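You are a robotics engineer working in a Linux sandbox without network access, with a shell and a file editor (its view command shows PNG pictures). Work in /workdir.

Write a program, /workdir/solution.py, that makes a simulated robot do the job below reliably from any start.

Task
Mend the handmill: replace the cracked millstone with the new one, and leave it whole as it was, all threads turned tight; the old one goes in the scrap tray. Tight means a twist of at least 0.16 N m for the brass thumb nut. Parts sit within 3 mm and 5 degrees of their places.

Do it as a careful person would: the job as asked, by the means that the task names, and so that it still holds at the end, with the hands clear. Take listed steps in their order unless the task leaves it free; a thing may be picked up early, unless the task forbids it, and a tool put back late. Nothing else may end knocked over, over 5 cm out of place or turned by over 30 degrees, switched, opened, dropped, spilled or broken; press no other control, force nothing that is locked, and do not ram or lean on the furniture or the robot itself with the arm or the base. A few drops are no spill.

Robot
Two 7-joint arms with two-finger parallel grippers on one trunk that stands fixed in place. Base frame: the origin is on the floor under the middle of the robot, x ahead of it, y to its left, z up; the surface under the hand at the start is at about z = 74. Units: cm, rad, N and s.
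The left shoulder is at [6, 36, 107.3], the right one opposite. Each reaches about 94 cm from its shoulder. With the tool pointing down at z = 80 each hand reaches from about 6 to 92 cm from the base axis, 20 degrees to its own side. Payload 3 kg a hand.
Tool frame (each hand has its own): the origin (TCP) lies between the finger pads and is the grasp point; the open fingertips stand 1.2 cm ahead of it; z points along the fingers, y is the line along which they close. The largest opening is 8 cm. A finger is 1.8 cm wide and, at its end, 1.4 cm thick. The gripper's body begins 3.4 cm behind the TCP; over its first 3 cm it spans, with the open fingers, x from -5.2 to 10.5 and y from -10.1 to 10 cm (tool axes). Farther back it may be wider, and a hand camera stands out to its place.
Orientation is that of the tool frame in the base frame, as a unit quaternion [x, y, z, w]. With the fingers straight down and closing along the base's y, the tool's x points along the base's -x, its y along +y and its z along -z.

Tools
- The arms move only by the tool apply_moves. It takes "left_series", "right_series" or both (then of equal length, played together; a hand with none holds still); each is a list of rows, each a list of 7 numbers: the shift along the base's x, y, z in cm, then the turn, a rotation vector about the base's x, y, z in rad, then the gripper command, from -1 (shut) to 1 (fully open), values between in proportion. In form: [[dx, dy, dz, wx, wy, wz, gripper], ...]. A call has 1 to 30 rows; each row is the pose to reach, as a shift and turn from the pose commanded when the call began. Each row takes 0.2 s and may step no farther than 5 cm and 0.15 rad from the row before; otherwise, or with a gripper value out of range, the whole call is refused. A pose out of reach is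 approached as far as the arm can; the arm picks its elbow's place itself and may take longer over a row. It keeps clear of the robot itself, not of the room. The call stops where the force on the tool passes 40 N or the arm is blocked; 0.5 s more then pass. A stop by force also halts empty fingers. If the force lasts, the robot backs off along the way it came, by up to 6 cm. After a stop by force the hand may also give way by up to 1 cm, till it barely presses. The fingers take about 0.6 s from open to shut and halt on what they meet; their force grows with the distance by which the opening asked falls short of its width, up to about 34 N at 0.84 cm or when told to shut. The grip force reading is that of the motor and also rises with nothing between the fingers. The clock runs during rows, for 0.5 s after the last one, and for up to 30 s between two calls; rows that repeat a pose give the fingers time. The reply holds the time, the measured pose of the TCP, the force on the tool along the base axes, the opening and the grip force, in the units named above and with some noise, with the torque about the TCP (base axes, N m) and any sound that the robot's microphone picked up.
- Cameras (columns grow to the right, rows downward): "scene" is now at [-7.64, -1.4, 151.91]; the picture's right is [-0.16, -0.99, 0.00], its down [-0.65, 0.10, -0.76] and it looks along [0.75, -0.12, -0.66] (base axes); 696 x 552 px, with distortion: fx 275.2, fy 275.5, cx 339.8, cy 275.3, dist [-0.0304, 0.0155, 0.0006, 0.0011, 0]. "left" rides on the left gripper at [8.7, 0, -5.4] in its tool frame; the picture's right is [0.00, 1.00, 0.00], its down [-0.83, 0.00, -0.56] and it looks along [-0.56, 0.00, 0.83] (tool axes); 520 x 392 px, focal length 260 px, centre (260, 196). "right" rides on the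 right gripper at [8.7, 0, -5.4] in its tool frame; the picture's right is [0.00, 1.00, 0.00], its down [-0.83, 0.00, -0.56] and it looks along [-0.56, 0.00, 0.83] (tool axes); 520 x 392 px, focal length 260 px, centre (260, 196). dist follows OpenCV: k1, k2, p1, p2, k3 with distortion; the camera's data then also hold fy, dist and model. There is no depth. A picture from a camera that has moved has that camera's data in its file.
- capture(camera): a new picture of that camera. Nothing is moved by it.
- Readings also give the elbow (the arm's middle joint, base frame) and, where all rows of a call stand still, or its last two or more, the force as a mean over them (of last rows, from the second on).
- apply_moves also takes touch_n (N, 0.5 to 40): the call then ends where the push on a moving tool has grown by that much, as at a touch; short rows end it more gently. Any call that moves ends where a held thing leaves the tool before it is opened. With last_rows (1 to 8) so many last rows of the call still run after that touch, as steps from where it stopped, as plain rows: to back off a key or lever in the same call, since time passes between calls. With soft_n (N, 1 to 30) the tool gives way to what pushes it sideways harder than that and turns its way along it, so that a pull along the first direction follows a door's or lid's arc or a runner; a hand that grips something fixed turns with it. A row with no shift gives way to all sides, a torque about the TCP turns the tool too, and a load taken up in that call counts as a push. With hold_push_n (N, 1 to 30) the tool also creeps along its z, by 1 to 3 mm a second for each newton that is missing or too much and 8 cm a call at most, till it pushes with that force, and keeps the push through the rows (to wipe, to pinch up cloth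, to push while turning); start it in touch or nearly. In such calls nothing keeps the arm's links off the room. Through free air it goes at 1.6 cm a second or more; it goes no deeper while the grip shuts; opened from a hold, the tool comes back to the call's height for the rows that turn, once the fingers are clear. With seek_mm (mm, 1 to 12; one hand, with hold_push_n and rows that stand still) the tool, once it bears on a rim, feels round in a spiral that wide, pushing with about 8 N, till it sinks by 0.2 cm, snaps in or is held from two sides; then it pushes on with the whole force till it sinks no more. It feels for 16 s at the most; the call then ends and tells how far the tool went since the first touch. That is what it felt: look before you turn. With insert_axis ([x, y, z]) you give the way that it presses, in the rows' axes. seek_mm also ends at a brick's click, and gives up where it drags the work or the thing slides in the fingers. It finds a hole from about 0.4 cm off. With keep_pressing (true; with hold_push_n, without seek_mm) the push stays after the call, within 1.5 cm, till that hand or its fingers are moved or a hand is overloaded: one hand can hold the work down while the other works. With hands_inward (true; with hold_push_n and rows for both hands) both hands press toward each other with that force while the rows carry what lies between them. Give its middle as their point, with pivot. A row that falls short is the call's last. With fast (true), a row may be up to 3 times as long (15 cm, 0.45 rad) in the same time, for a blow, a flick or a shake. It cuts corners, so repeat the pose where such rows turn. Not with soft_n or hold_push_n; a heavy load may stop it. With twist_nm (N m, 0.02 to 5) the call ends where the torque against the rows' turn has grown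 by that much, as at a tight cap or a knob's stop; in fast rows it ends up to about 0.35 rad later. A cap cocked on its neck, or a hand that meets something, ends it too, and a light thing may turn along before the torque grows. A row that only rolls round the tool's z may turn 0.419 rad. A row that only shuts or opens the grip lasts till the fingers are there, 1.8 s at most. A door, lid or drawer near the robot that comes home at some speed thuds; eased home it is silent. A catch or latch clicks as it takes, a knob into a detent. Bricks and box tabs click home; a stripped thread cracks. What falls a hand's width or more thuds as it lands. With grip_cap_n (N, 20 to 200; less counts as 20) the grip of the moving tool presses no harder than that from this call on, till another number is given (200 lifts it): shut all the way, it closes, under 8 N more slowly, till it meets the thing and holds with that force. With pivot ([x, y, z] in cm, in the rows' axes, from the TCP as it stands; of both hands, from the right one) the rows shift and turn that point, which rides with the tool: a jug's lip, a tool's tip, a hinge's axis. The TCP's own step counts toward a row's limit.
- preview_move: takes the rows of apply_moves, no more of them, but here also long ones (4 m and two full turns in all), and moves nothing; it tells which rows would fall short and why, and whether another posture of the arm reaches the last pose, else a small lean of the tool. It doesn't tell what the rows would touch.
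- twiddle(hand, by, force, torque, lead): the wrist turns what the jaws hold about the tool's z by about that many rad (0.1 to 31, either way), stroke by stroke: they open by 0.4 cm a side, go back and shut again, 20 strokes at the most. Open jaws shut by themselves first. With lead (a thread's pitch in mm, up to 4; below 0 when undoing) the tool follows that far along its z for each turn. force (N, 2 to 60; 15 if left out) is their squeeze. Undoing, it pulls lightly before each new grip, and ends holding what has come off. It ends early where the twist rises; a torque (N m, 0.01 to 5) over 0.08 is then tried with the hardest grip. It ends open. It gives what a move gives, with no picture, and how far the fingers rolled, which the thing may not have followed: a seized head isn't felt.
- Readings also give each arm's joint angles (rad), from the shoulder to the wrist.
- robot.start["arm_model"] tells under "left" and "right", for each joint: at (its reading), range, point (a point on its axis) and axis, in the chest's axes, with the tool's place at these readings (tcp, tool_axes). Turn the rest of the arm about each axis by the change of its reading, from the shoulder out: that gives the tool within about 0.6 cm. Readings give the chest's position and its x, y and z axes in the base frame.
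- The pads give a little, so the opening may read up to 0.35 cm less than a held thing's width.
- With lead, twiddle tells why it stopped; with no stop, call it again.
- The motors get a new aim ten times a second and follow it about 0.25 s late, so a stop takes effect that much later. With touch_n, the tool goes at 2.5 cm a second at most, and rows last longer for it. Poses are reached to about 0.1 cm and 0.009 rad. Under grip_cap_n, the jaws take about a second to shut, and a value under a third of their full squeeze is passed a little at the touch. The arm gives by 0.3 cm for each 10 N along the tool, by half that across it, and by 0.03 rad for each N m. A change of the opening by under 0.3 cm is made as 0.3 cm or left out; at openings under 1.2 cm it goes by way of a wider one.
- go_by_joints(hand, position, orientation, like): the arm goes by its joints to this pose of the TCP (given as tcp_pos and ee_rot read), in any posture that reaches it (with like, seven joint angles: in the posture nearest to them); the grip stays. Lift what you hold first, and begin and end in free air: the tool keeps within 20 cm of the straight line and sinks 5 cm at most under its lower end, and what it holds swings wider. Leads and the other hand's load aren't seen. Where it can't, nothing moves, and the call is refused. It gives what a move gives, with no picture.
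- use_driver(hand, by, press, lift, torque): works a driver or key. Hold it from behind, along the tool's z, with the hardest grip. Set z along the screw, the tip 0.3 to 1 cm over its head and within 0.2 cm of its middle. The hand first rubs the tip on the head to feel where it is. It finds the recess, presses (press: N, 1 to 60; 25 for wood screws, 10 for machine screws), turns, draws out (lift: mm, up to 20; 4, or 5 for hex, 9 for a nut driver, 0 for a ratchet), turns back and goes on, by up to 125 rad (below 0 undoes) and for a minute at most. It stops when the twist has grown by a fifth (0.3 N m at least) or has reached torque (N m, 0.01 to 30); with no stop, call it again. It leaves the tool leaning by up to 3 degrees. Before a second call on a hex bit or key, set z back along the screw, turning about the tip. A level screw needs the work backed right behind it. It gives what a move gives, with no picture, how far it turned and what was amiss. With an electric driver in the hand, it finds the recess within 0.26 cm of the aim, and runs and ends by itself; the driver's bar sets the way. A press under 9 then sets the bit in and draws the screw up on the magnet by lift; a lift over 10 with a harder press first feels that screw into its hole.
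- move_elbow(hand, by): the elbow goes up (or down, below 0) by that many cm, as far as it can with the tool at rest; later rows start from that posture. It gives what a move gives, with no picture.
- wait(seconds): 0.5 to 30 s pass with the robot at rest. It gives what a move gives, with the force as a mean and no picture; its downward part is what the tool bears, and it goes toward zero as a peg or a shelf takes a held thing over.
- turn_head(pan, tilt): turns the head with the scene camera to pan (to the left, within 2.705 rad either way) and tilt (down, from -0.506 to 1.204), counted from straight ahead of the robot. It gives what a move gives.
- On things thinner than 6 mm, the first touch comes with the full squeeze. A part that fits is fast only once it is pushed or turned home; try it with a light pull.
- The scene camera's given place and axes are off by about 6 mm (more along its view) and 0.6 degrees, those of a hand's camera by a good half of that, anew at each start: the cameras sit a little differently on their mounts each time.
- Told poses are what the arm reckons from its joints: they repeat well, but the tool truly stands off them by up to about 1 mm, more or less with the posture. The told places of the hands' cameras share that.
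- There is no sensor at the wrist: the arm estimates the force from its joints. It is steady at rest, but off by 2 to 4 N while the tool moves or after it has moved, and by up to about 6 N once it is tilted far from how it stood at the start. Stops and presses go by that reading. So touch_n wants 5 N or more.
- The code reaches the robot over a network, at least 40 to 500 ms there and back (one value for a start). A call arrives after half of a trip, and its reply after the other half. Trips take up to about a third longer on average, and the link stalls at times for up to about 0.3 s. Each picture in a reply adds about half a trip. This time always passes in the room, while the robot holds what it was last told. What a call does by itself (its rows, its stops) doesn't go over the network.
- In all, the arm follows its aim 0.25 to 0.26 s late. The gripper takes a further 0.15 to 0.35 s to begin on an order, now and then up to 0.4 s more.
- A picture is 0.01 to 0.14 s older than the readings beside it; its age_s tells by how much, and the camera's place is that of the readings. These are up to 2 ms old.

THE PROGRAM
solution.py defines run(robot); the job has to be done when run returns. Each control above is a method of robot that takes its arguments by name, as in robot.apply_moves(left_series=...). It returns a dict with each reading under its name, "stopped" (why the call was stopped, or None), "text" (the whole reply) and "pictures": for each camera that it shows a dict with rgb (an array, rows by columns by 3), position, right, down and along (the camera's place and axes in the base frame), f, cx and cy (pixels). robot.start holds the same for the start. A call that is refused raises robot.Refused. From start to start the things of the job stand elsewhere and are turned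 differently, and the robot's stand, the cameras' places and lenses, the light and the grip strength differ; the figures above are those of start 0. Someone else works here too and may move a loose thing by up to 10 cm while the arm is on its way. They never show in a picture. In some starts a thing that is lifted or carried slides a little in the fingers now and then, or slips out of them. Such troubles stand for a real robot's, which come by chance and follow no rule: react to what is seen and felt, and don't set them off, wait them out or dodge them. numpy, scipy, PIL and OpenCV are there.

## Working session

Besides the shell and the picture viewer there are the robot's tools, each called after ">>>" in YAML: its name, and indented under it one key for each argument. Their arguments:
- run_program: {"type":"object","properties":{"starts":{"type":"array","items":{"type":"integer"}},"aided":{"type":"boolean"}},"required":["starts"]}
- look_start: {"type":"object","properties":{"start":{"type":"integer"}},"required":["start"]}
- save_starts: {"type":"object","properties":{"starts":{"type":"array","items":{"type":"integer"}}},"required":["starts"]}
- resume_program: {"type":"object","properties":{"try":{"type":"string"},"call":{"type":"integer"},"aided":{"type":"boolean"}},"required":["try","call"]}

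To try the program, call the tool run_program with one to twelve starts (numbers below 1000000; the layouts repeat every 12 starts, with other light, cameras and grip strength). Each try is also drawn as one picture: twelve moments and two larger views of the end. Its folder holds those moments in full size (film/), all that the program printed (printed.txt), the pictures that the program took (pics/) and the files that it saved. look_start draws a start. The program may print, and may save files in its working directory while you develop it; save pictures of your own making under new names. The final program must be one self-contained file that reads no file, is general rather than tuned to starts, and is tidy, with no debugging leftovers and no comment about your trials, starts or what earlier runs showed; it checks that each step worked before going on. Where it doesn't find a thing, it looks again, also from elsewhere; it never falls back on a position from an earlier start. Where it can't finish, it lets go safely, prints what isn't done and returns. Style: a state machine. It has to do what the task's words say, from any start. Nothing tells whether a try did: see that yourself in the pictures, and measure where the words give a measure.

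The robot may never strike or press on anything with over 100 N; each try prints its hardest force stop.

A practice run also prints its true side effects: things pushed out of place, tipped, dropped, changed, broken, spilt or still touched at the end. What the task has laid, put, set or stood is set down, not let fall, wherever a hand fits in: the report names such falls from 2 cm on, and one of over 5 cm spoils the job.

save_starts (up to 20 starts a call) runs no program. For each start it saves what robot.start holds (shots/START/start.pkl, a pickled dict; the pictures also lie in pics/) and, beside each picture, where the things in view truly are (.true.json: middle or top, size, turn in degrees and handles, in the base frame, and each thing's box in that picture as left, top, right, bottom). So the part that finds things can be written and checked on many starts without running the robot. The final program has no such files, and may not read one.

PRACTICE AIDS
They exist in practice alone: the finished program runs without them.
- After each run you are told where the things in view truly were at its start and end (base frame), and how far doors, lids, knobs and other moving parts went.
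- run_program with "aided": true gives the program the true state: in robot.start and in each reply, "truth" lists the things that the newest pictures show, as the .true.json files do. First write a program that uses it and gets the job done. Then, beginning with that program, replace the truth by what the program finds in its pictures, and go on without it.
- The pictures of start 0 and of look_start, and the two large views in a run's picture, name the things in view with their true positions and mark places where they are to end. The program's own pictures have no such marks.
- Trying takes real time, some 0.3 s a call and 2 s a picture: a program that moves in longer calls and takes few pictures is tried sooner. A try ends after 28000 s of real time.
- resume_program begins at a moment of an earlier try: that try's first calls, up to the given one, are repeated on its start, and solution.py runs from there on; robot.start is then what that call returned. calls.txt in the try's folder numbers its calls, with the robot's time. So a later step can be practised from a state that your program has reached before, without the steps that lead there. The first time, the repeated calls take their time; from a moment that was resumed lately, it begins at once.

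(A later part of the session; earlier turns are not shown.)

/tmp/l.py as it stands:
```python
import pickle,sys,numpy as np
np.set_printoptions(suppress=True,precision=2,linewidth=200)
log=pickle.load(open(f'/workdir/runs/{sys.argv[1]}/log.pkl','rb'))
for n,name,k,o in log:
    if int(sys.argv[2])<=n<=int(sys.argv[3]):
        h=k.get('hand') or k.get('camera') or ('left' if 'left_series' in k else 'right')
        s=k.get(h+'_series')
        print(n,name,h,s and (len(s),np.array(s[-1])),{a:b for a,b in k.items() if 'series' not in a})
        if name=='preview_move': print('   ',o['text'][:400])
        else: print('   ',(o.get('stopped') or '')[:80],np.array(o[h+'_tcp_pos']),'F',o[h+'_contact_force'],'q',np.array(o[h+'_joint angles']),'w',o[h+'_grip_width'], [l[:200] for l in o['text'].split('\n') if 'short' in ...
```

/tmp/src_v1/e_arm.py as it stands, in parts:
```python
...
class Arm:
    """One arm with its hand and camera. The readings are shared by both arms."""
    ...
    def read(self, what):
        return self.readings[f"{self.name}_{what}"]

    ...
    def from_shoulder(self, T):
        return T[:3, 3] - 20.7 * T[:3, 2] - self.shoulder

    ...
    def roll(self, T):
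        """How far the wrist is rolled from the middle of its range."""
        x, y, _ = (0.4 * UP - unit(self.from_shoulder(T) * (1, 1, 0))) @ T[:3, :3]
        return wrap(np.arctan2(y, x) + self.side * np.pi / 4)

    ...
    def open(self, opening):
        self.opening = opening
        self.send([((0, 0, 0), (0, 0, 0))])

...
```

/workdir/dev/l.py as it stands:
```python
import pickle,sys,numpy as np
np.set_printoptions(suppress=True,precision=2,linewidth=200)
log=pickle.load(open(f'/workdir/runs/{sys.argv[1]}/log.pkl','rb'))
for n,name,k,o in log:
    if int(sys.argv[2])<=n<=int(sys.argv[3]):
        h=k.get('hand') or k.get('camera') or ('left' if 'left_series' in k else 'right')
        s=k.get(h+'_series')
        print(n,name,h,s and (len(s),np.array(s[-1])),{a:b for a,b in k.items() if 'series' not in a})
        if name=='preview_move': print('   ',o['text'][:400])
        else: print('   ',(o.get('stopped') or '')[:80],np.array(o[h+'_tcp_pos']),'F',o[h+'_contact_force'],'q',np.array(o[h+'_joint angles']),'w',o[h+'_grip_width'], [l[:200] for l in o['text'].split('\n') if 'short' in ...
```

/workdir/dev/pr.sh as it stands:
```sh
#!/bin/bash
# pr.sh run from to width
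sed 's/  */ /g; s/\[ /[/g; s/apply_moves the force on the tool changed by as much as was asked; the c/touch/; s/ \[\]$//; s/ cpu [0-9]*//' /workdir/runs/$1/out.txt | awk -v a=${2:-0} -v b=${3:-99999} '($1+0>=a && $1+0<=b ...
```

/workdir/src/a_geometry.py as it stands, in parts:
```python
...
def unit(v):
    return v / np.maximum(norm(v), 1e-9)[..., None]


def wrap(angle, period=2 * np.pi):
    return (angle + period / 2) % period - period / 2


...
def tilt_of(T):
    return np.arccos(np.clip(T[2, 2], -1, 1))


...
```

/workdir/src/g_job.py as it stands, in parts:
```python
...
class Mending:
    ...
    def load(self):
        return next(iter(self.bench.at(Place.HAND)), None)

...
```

```bash
cd /workdir; sed -i "s/        else: print/        elif name!='capture': print/" dev/l.py; python3 dev/l.py 013_start9 379 386 | cut -c1-520
```

```text
379 apply_moves right (6, array([ 0. ,  0. ,  2.5,  0. ,  0. ,  0. , -1. ])) {'touch_n': 20}
     [ 74.85 -14.87  81.21] F [1.6, -0.2, -1.9] q [-2.42 -1.1   2.42  1.22  0.83  1.26 -3.34] w 1.73 []
380 capture right None {'camera': 'right'}
381 apply_moves right (5, array([ 0.  ,  0.  ,  2.09,  0.  ,  0.  ,  0.  , -1.  ])) {'touch_n': 15}
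     [ 74.86 -14.89  83.32] F [2.0, -0.7, -0.7] q [-2.41 -1.07  2.4   1.23  0.82  1.28 -3.34] w 1.73 []
382 apply_moves right (9, array([-1.33, -1.26, -0.02,  0.04, -1.11, -0.01, -1.  ])) {}
     [ 74.09 -15.58  83.37] F [1.1, 0.1, 1.4] q [-2.5  -0.75  2.85  1.83  0.88  0.1  -3.65] w 1.73 ['right hand out of reach, approached as far as the arm can: row 6 (row 6: joint 3, 7 at its end (1 is at the shoulder); short by 0.2 cm and 0.052 rad)']
383 apply_moves right (4, array([ 0. ,  0. ,  1.5,  0. ,  0. ,  0. , -1. ])) {'touch_n': 25}
     [ 74.08 -15.54  84.93] F [-1.4, 0.6, -0.6] q [-2.47 -0.72  2.81  1.85  0.86  0.13 -3.62] w 1.73 []
384 apply_moves left (1, array([0., 0., 0., 0., 0., 0., 1.])) {'touch_n': 20}
     [ 52.04  31.97 113.3 ] F [-0.9, 0.2, 0.1] q [-2.11  0.46  2.32  2.22 -0.35  1.27  0.38] w 8.0 []
385 apply_moves left (1, array([-0.04,  0.03,  0.01, -0.  , -0.  ,  0.  ,  1.  ])) {}
     [ 52.04  31.97 113.3 ] F [-0.8, 0.1, 0.0] q [-2.11  0.46  2.32  2.22 -0.35  1.27  0.38] w 8.0 []
386 apply_moves right (21, array([  0.  ,   0.  , -10.35,   0.  ,   0.  ,   0.  ,  -1.  ])) {'touch_n': 8}
     [ 74.18 -15.37  81.09] F [1.0, 0.1, 0.3] q [-2.5  -0.81  2.86  1.8   0.88  0.09 -3.63] w 1.73 ['right hand out of reach, approached as far as the arm can: row 9 (row 9: joint 3, 7 at its end (1 is at the shoulder); short by 0.6 cm and 0.017 rad)']
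```

```bash
cd /workdir; dev/pr.sh 013_start11 296 400 165 | grep -v -E "DECIDE|SURVEY|mill \[|APPROACH|GRIP|LIFT|CARRY|RECOVER|FIND" | head -50; dev/pr.sh 013_start11 0 296 150 | grep -E "TEST DROP|locate|plan"
```

```text
297 661 TEST DROP thumb nut [71.51 15.9 93.58]
298 663 stop apply_moves TEST: the held thing left the tool [72.28 10.38 93.6 ] F [2.5, 0.6, -0.6]
298 663 heard: thud
298 663 !! Trouble('a part slipped from the fingers')
307 677 locate thumb nut True sup 0.78 ag 1.99 [71.6 21.83 74.98] yaw 72.2 tilt 173.1 | err(10) [0.8 0.53 -18.12] yaw 0.0 tt 0
314 699 locate thumb nut True sup 0.78 ag 1.98 [71.61 21.91 74.83] yaw 65.1 tilt 175.5 | err(17) [0.81 0.61 -18.27] yaw -0.0 tt 0
319 711 plan thumb nut TABLE left pick [71.33 22.12 75.82 -0.2 -0.27 -0.4 ] put [74.04 24.85 76.34 -0.95 0.04 1.53] g [-0.12 0.3 -0.15] op 5.5 tip 108 cpu_ 104
322 735 confirm thumb nut True ASTRAY sup 0.84 ag 2.09 [71.6 21.91 74.86] yaw 171.6 tilt 179.0 | err(25) [0.8 0.61 -18.24] yaw -0.0 tt 0
325 743 confirm thumb nut True ASTRAY sup 0.65 ag 1.60 [71.62 21.89 74.8 ] yaw -152.0 tilt 179.6 | err(28) [0.82 0.59 -18.3 ] yaw 0.0 tt 0
330 750 held [-0.11 0.23 -0.15] w 3.09 sup 0.60 [71.53 21.98 77.35] yaw -46.5 tilt 179.8 | err(0) [-0.07 -0.02 0.05] yaw -0.0 tt 180
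332 757 SET_DOWN
333 757 held [-0.18 0.24 -0.09] w 3.09 sup 0.59 [74.07 24.11 79.2 ] yaw -24.9 tilt 107.8 | err(0) [0.07 0.01 0.1 ] yaw -0.0 tt 108
335 762 stop apply_moves stopped in row 7 (left hand): the force on the tool changed [74.02 24.81 76.37] F [0.5, -1.9, 1.1]
335 762 RELEASE
338 769 confirm thumb nut False UNKNOWN sup 0.07 ag 0.29 [74.09 24.8 76.84] yaw -25.0 tilt 0.0 | err(0) [-0.81 -1.9 2.04] yaw 0.0 tt 0
345 784 locate thumb nut True sup 0.76 ag 1.95 [74.94 26.65 74.85] yaw -25.0 tilt 2.9 | err(0) [0.04 -0.05 0.05] yaw 0.0 tt 0
348 797 plan thumb nut MILL left pick [74.97 26.62 75.35 -0. -0. -0.83] put [73.07 4.95 90.22 -0. -0. -1.18] g [0. 0. 1.35] op 5.5 tip 0 cpu_ 109
351 802 confirm thumb nut True TABLE sup 0.82 ag 2.04 [74.93 26.69 74.86] yaw -27.9 tilt 0.0 | err(0) [0.03 -0.01 0.06] yaw 0.0 tt 0
355 810 confirm thumb nut True TABLE sup 0.83 ag 2.05 [74.92 26.69 74.83] yaw -28.1 tilt 0.0 | err(0) [0.02 -0.01 0.03] yaw -0.0 tt 0
359 816 held [-0. -0.02 1.4 ] w 3.15 sup 0.80 [74.93 26.72 77.29] yaw -28.1 tilt 0.1 | err(0) [0.03 0.02 -0.01] yaw -0.0 tt 0
360 820 stop apply_moves stopped in row 14 (left hand): the held thing left the tool; [74.85 26.72 84.3 ] F [1.3, -1.4, -0.7]
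360 820 !! Trouble('a part slipped from the fingers')
370 840 locate thumb nut True sup 0.65 ag 1.70 [82.5 34.07 75.49] yaw -28.1 tilt 90.1 | err(0) [0.1 0.07 -0.11] yaw -0.0 tt 90
377 861 locate thumb nut True sup 0.62 ag 1.64 [82.48 34.07 75.55] yaw -28.1 tilt 88.9 | err(0) [0.08 0.07 -0.05] yaw 0.0 tt 90
382 872 plan thumb nut TABLE left pick [82.88 34.36 76.11 0.04 0. -2.49] put [77.88 31.9 75.87 0.6 -0.73 -2.45] g [-0.21 -0.51 1.35] op 5.5 tip 36 cpu_ 124
385 886 confirm thumb nut True ASTRAY sup 0.73 ag 1.85 [82.49 34.05 75.54] yaw -30.7 tilt 89.2 | err(0) [0.09 0.05 -0.06] yaw -0.0 tt 90
388 893 confirm thumb nut True ASTRAY sup 0.78 ag 1.88 [82.5 34.1 75.61] yaw -27.2 tilt 89.6 | err(0) [0.1 0.1 0.01] yaw -0.0 tt 90
392 899 held [-0.21 -0.51 1.38] w 3.13 sup 0.66 [82.51 34.1 78.1 ] yaw -27.4 tilt 89.9 | err(0) [0.11 0.1 -0. ] yaw 0.0 tt 90
394 904 SET_DOWN
395 904 held [-0.21 -0.55 1.48] w 3.13 sup 0.76 [77.99 31.98 78.58] yaw -28.0 tilt 35.2 | err(0) [0.09 -0.02 0.08] yaw 0.0 tt 36
396 906 stop apply_moves stopped in row 5 (left hand): the arm was blocked; the comma [78. 31.86 78.23] F [0.8, -2.4, -2.4]
396 906 !! Trouble("the left hand didn't get through: stopped in row 5 (left hand): the arm was blocked; the commanded pose is now the measured one")
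398 908 plan thumb nut TABLE left pick [78. 31.87 79.67 0.61 -0.74 -2.46] put [75.92 31.91 75.99 0.6 -0.74 -2.45] g [-0.21 -0.55 1.48] op 5.5 tip 36 cpu_ 125
400 911 SET_DOWN
4 3 locate mill True sup 0.49 ag 1.25 [72.36 5.47 81.98] yaw -0.2 tilt 0.0
4 3 locate scrap tray True sup 0.68 ag 1.76 [66.22 -25.21 75.28] yaw 103.4 tilt 0.0 | err(0) [-0.78 0.19 -0.02] yaw -0.6 tt 0
4 3 locate new stone True sup 0.84 ag 2.12 [74.38 33.12 76.2 ] yaw -47.7 tilt 0.0 | err(0) [0.18 -0.08 0. ] yaw -0.7 tt 0
22 50 plan thumb nut TABLE left pick [73.04 4.98 90.19 -0. -0. -1.18] put [70. 22. 75.34 -0. -0. -1.18] g [0. 0. 1.35] op 5.5 tip 0 cpu_ 12
72 149 TEST DROP thumb nut [72.03 10.63 93.54]
82 164 locate thumb nut True sup 0.80 ag 2.04 [70.74 21.37 74.95] yaw 71.9 tilt 4.5 | err(0) [0.04 0.07 0.15] yaw 0.0 tt 0
86 177 plan hopper TABLE left pick [73.03 4.99 88.74 0. 0. -1.17] put [80. 22. 79.94 -0. -0. -1.17] g [-0. -0. 5.95] op 4.2 tip 0 cpu_ 21
97 200 TEST DROP hopper [77.91 16.9 98.09]
107 216 locate hopper True sup 0.61 ag 1.59 [78.1 25.02 76.96] yaw -78.1 tilt 63.9 | err(0) [0. 0.02 -0.04] yaw 24.9 tt 63
110 229 plan hopper TABLE left pick [76.82 26.76 78.01 -0.12 -0.12 -0.95] put [80. 22. 79.39 0.53 -0.78 -2.54] g [0. 0. 5.4] op 2.7 tip 0 cpu_ 35
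119 252 TEST DROP hopper [76.83 26.78 82.53]
130 272 locate hopper True sup 0.61 ag 1.60 [77.55 24.7 77. ] yaw -88.9 tilt 63.9 | err(0) [0.05 -0. 0. ] yaw 21.1 tt 63
135 285 plan hopper TABLE left pick [76.09 26.4 78.6 -0.17 -0.07 -0.8 ] put [79.69 21.68 79.71 0.68 -0.65 -2.34] g [0.31 0.31 5.72] op 4.2 tip 0 cpu_ 
156 334 plan crank TABLE right pick [73.07 -3.04 87.38 0. -0. 0. ] put [80.01 -23.05 80.19 0. -0. 0. ] g [8. 0. 6.2] op 4.4 tip 0 cpu_ 53
177 377 plan cracked stone TRAY right pick [72.41 5. 82.81 0. -0.63 3.14] put [65.69 -24.89 78.35 -0.33 -0.54 2.59] g [-0. -0.62 3.95] op 7.0 tip 0 cp
201 433 plan new stone MILL left pick [73.92 32.71 77.95 0.42 -0.46 -2.4 ] put [72.45 5. 82.79 0. -0.63 -3.14] g [-0. -0.62 3.95] op 7.0 tip 0 cpu_ 73
231 522 plan crank MILL right pick [79.98 -23.02 80.11 0. -0. 0. ] put [73.08 -3.03 87.34 0. -0. 0.01] g [8. 0. 6.2] op 4.4 tip 0 cpu_ 76
257 575 plan hopper MILL left pick [80.07 22.04 79.95 -0. -0. -1.16] put [73.02 4.97 88.62 0. -0. 0.4 ] g [0. -0. 5.95] op 4.2 tip 0 cpu_ 78
284 632 plan thumb nut MILL left pick [70.71 21.43 75.45 -0. -0. -1.1 ] put [73.07 4.95 90.22 -0. -0. -1.18] g [0. 0. 1.35] op 5.5 tip 0 cpu_ 81
```

```bash
cd /workdir; python3 dev/l.py 013_start11 393 410 | grep -v -E "capture|preview|every row" | cut -c1-230; ls runs/013_start11 | grep -v pkl; ls runs/013_start11/film
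```

```text
393 apply_moves left (2, array([ 0.  ,  0.  ,  0.74,  0.  ,  0.  ,  0.  , -1.  ])) {'touch_n': 15}
     [82.95 34.4  79.36] F [2.9, -1.7, -1.9] q [-2.65 -1.31  2.26  1.    0.9   1.18 -2.76] w 3.13 []
394 apply_moves left (7, array([-5.06, -2.49,  0.03,  0.57, -0.76,  0.01, -1.  ])) {}
     [77.91 31.88 79.43] F [3.1, -0.5, -3.0] q [-2.01 -1.55  2.07  1.72  1.06  0.14 -2.53] w 3.13 []
396 apply_moves left (6, array([ 0.01,  0.03, -2.64, -0.01,  0.  ,  0.  , -1.  ])) {'touch_n': 10}
    stopped in row 5 (left hand): the arm was blocked; the commanded pose is now the [78.   31.86 78.23] F [0.8, -2.4, -2.4] q [-2.02 -1.57  2.08  1.7   1.03  0.13 -2.49] w 3.13 []
397 apply_moves left (4, array([ 0. ,  0. ,  1.5,  0. ,  0. ,  0. , -1. ])) {'touch_n': 25}
     [78.   31.87 79.67] F [1.4, -2.4, -4.4] q [-2.01 -1.53  2.07  1.72  1.03  0.13 -2.51] w 3.13 []
399 apply_moves left (2, array([-2.08,  0.04,  0.  , -0.01,  0.01,  0.  , -1.  ])) {}
     [75.93 31.91 79.64] F [2.1, -1.7, -3.3] q [-1.99 -1.48  2.12  1.8   1.04  0.09 -2.56] w 3.13 []
400 apply_moves left (1, array([-0.01,  0.  , -0.15, -0.  , -0.  , -0.  , -1.  ])) {'touch_n': 10}
     [75.93 31.86 79.55] F [0.7, -2.6, -1.9] q [-1.99 -1.48  2.12  1.8   1.04  0.09 -2.55] w 3.13 []
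402 apply_moves left (6, array([ 0.01,  0.05, -2.78, -0.  , -0.01,  0.  , -1.  ])) {'touch_n': 10}
    stopped in row 6 (left hand): the arm was blocked (forearm on something outside) [75.96 31.85 77.14] F [2.3, -2.0, -0.8] q [-2.   -1.53  2.13  1.77  1.04  0.07 -2.51] w 3.13 []
403 apply_moves left (4, array([ 0. ,  0. ,  1.5,  0. ,  0. ,  0. , -1. ])) {'touch_n': 25}
     [75.97 31.86 78.66] F [2.4, -0.4, -4.5] q [-2.   -1.49  2.13  1.79  1.03  0.07 -2.53] w 3.13 []
405 apply_moves left (2, array([ 0.  ,  0.  ,  0.81,  0.  ,  0.  ,  0.  , -1.  ])) {'touch_n': 15}
     [75.98 31.88 79.45] F [2.1, -2.6, -3.0] q [-1.99 -1.48  2.12  1.8   1.03  0.07 -2.54] w 3.13 []
406 apply_moves left (2, array([ 1.96, -1.97,  0.02, -0.  ,  0.  ,  0.  , -1.  ])) {}
     [77.87 29.9  79.49] F [0.9, -1.9, -2.1] q [-1.98 -1.54  2.06  1.72  0.99  0.16 -2.45] w 3.13 []
408 apply_moves left (6, array([ 0.04,  0.04, -2.69, -0.01,  0.01,  0.  , -1.  ])) {'touch_n': 10}
    stopped in row 6 (left hand): the arm was blocked (forearm on something outside) [78.13 29.69 77.83] F [2.3, -1.2, -3.5] q [-2.01 -1.55  2.09  1.69  0.97  0.14 -2.41] w 3.13 []
409 apply_moves left (4, array([ 0. ,  0. ,  1.5,  0. ,  0. ,  0. , -1. ])) {'touch_n': 25}
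     [78.07 29.82 79.14] F [2.5, 0.5, -1.9] q [-2.   -1.52  2.08  1.72  0.96  0.15 -2.43] w 3.13 []
calls.txt
film
film.png
out.txt
pics
printed.txt
solution.py
00_0s.png
01_48s.png
02_83s.png
03_121s.png
04_175s.png
05_254s.png
06_356s.png
07_502s.png
08_694s.png
09_816s.png
10_956s.png
11_1104s.png
```

View /workdir/runs/013_start11/film/10_956s.png

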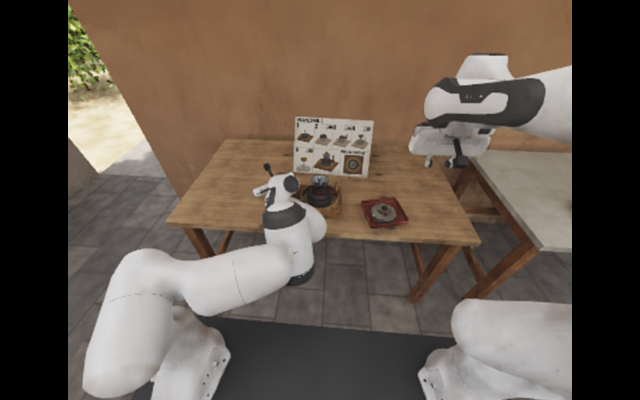

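```bash
cd /workdir; cat > /tmp/el.py <<'E'
import pickle,sys,glob,numpy as np
np.set_printoptions(suppress=True,precision=1,linewidth=200)
for r in sorted(glob.glob('/workdir/runs/01[13]_*/log.pkl')):
    log=pickle.load(open(r,'rb')); out=[]
    for h in('left','right'):
        e=np.array([[n,*o[h+'_elbow'],*o[h+'_joint angles'][:3]] for n,_,_,o in log if h+'_elbow' in o])
        out.append(e[e[:,3].argmin()]); out.append('maxq3 %.1f'%abs(e[:,6]).max())
    print(r.split('/')[-2],*out)
E
python3 /tmp/el.py
```

```text
011_start0 [  7.   33.4  22.2 118.6   0.4   1.    0.4] maxq3 0.4 [123.   33.6 -21.7 117.3   0.3   1.    0.6] maxq3 1.0
011_start1 [122.   36.9  41.8 116.2  -0.4   1.1   0.7] maxq3 0.9 [  7.   32.5 -20.7 118.8   0.4   1.    0.4] maxq3 0.4
011_start10 [ 94.   38.3  38.  111.6  -0.2   1.2   0.8] maxq3 1.1 [213.   36.3 -25.4 113.2  -2.6  -1.2   2.2] maxq3 2.3
011_start11 [ 80.   37.5  36.  115.9  -0.1   1.1   0.4] maxq3 0.9 [124.   37.  -35.5 117.6  -0.1   1.    0.4] maxq3 0.5
011_start2 [ 13.   32.8  23.5 121.1   0.4   0.9   0.2] maxq3 0.4 [170.   36.9 -27.1 113.   -2.7  -1.2   2.3] maxq3 2.5
011_start3 [963.    7.4   3.5 110.1  -1.4  -1.5   1.6] maxq3 2.5 [ 13.   32.6 -23.6 121.5   0.4   0.9   0.2] maxq3 0.4
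011_start4 [ 71.   36.7  41.9 116.8  -0.3   1.    0.4] maxq3 0.9 [ 85.   35.1 -27.1 119.2   0.2   1.    0.5] maxq3 0.8
011_start5 [  7.   32.7  21.  118.8   0.4   1.    0.4] maxq3 0.4 [121.   35.  -24.6 117.2   0.2   1.    0.5] maxq3 1.0
011_start6 [ 84.   37.8  37.4 114.6  -0.1   1.1   0.4] maxq3 0.8 [  7.   32.5 -20.5 118.4   0.4   1.    0.3] maxq3 0.4
011_start7 [ 33.   37.1  29.4 114.8   0.    1.2   0.8] maxq3 0.8 [111.   36.5 -26.3 113.8   0.2   1.1   0.5] maxq3 0.6
011_start8 [ 76.   36.8  40.8 117.   -0.2   1.    0.4] maxq3 0.9 [120.   37.7 -36.4 114.9  -0.1   1.1   0.4] maxq3 0.5
011_start9 [  5.   32.9  23.3 120.7   0.4   0.9   0.2] maxq3 0.4 [ 32.   36.6 -30.4 117.3  -0.    1.1   0.9] maxq3 0.9
013_start1 [148.   36.8  28.  114.6   0.1   1.2   0.8] maxq3 2.2 [290.   19.9  -7.4 114.5  -1.8  -1.2   2.2] maxq3 2.4
013_start10 [ 95.   37.6  42.5 112.2  -0.4   1.2   0.8] maxq3 0.9 [236.   35.5 -46.  117.   -0.5   1.    0.6] maxq3 1.0
013_start11 [396.   26.3  10.7 103.4  -2.   -1.6   2.1] maxq3 2.6 [173.   37.3 -35.4 116.7  -0.1   1.    0.4] maxq3 0.5
013_start2 [378.   38.2  37.1 112.9  -0.2   1.2   0.6] maxq3 1.0 [155.   38.5 -38.6 108.   -0.3   1.4   1. ] maxq3 2.4
013_start4 [284.   38.4  36.6 111.5  -0.2   1.2   0.7] maxq3 2.6 [365.   26.9 -14.  119.3  -2.1  -1.1   2.1] maxq3 2.5
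013_start5 [185.   35.9  24.4 113.2   0.3   1.1   0.3] maxq3 0.7 [273.   27.8 -12.6 114.   -2.2  -1.2   2.5] maxq3 2.5
013_start6 [322.   34.1  20.2 112.4  -2.4  -1.2   2.3] maxq3 2.4 [139.   33.  -21.  117.9   0.4   1.    0.3] maxq3 0.4
013_start7 [324.   36.6  46.2 112.7  -0.5   1.2   0.7] maxq3 2.2 [290.   35.2 -23.7 115.2   0.4   1.1   0.1] maxq3 0.6
013_start8 [366.   35.1  21.2 107.   -2.4  -1.5   1.9] maxq3 2.4 [469.   35.4 -21.8 109.2  -2.5  -1.4   2. ] maxq3 2.8
013_start9 [ 73.   37.1  34.5 117.   -0.1   1.    0.4] maxq3 2.3 [357.   30.9 -15.4 102.5  -2.2  -1.7   1.8] maxq3 2.9
```

```bash
cd /workdir; cat > /tmp/el.py <<'E'
exec(open('/workdir/dev/data.py').read())
s=pickle.load(open('/workdir/shots/100/start.pkl','rb'))
rows=[]
for r in sorted(glob.glob('/workdir/runs/01[13]_*/log.pkl')):
    log=pickle.load(open(r,'rb'))
    for n,name,k,o in log:
        if name!='apply_moves': continue
        h='left' if 'left_series' in k else 'right'
        a=Arm(None,{**s,**o},h); T=a.pose; q=o[h+'_joint angles']
        lean=np.pi-tilt_of(T); out=unit(a.from_shoulder(T)*(1,1,0)); az=np.arctan2(np.cross(out,T[:3,2])[2],out@T[:3,2])
        rows.append((lean,az,a.roll(T),q[6],a.side,q[5],T[2,3]-74,n,r.split('/')[-2]))
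R=np.array([x[:8] for x in rows])
m=R[:,0]<0.05
for sd in(1,-1): print(np.polyfit(R[m&(R[:,4]==sd),2],R[m&(R[:,4]==sd),3],1))
e=wrap(R[:,3]-(R[:,2]-R[:,4]*np.pi/4)*1); e2=wrap(R[:,3]+(R[:,2]-R[:,4]*np.pi/4)); e=e if abs(e[m]).mean()<abs(e2[m]).mean() else e2
for lo,hi in((0,.1),(.1,.5),(.5,.7),(.7,.9),(.9,1.4)):
    k=(R[:,0]>=lo)&(R[:,0]<hi); print(lo,hi,k.sum(),np.percentile(abs(e[k]),[50,90,100]))
seen=set()
for i in np.flatnonzero((R[:,0]>0.69)&(R[:,6]<8)):
    key=(rows[i][8],round(R[i,0],1),round(R[i,1]*2))
    if key not in seen: seen.add(key); print(rows[i][8],'lean %.2f az %.2f roll %.2f q7 %.2f side %d q6 %.2f z %.1f n %d'%tuple(R[i]),'err %.2f'%e[i])
E
python3 /tmp/el.py
```

```text
[ 0.93 -0.84]
[-0.95 -0.79]
0 0.1 4074 [0.37 1.68 3.13]
0.1 0.5 347 [0.72 1.61 3.13]
0.5 0.7 644 [0.88 2.5  3.14]
0.7 0.9 87 [1.32 2.86 2.98]
0.9 1.4 142 [0.92 2.33 2.86]
013_start1 lean 0.85 az -1.02 roll 0.90 q7 -1.06 side -1 q6 -0.02 z 1.9 n 260 err -2.74
013_start1 lean 0.86 az -1.02 roll 0.89 q7 -1.05 side -1 q6 -0.03 z 1.9 n 262 err -2.72
013_start1 lean 0.86 az -1.43 roll 0.64 q7 -1.43 side -1 q6 0.39 z 1.7 n 287 err -2.86
013_start1 lean 0.97 az 1.09 roll 0.87 q7 -2.33 side -1 q6 1.28 z 7.2 n 299 err 2.29
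013_start10 lean 0.96 az 1.43 roll -0.53 q7 -0.89 side 1 q6 1.07 z 5.3 n 100 err 0.42
013_start10 lean 0.94 az 1.43 roll -0.55 q7 -0.89 side 1 q6 1.05 z 2.7 n 102 err 0.44
013_start11 lean 0.95 az 1.18 roll -0.67 q7 -1.94 side 1 q6 0.39 z 6.5 n 149 err -0.48
013_start11 lean 0.95 az -1.70 roll 1.98 q7 0.74 side 1 q6 1.62 z 5.8 n 332 err -0.44
013_start11 lean 0.96 az 0.94 roll -0.81 q7 -2.53 side 1 q6 0.14 z 5.4 n 394 err -0.93
013_start2 lean 0.81 az 2.20 roll -1.57 q7 0.41 side -1 q6 1.84 z 1.8 n 180 err 1.20
013_start2 lean 0.97 az 0.90 roll 0.76 q7 -2.20 side -1 q6 1.29 z 7.5 n 241 err 2.54
013_start7 lean 0.83 az 1.56 roll -2.16 q7 1.11 side -1 q6 0.77 z 1.6 n 159 err 2.49
013_start7 lean 0.95 az -0.28 roll -1.65 q7 0.13 side -1 q6 -0.52 z 7.5 n 169 err 0.99
013_start9 lean 0.85 az -2.69 roll -0.34 q7 -0.78 side -1 q6 1.77 z 5.6 n 256 err -1.22
013_start9 lean 0.86 az -2.70 roll -0.34 q7 -0.78 side -1 q6 1.78 z 5.4 n 258 err -1.23
013_start9 lean 0.71 az 0.89 roll 0.50 q7 -2.30 side -1 q6 1.07 z 2.0 n 282 err 2.70
013_start9 lean 1.26 az -1.49 roll 0.46 q7 -1.28 side -1 q6 0.70 z 7.1 n 360 err -2.53
```

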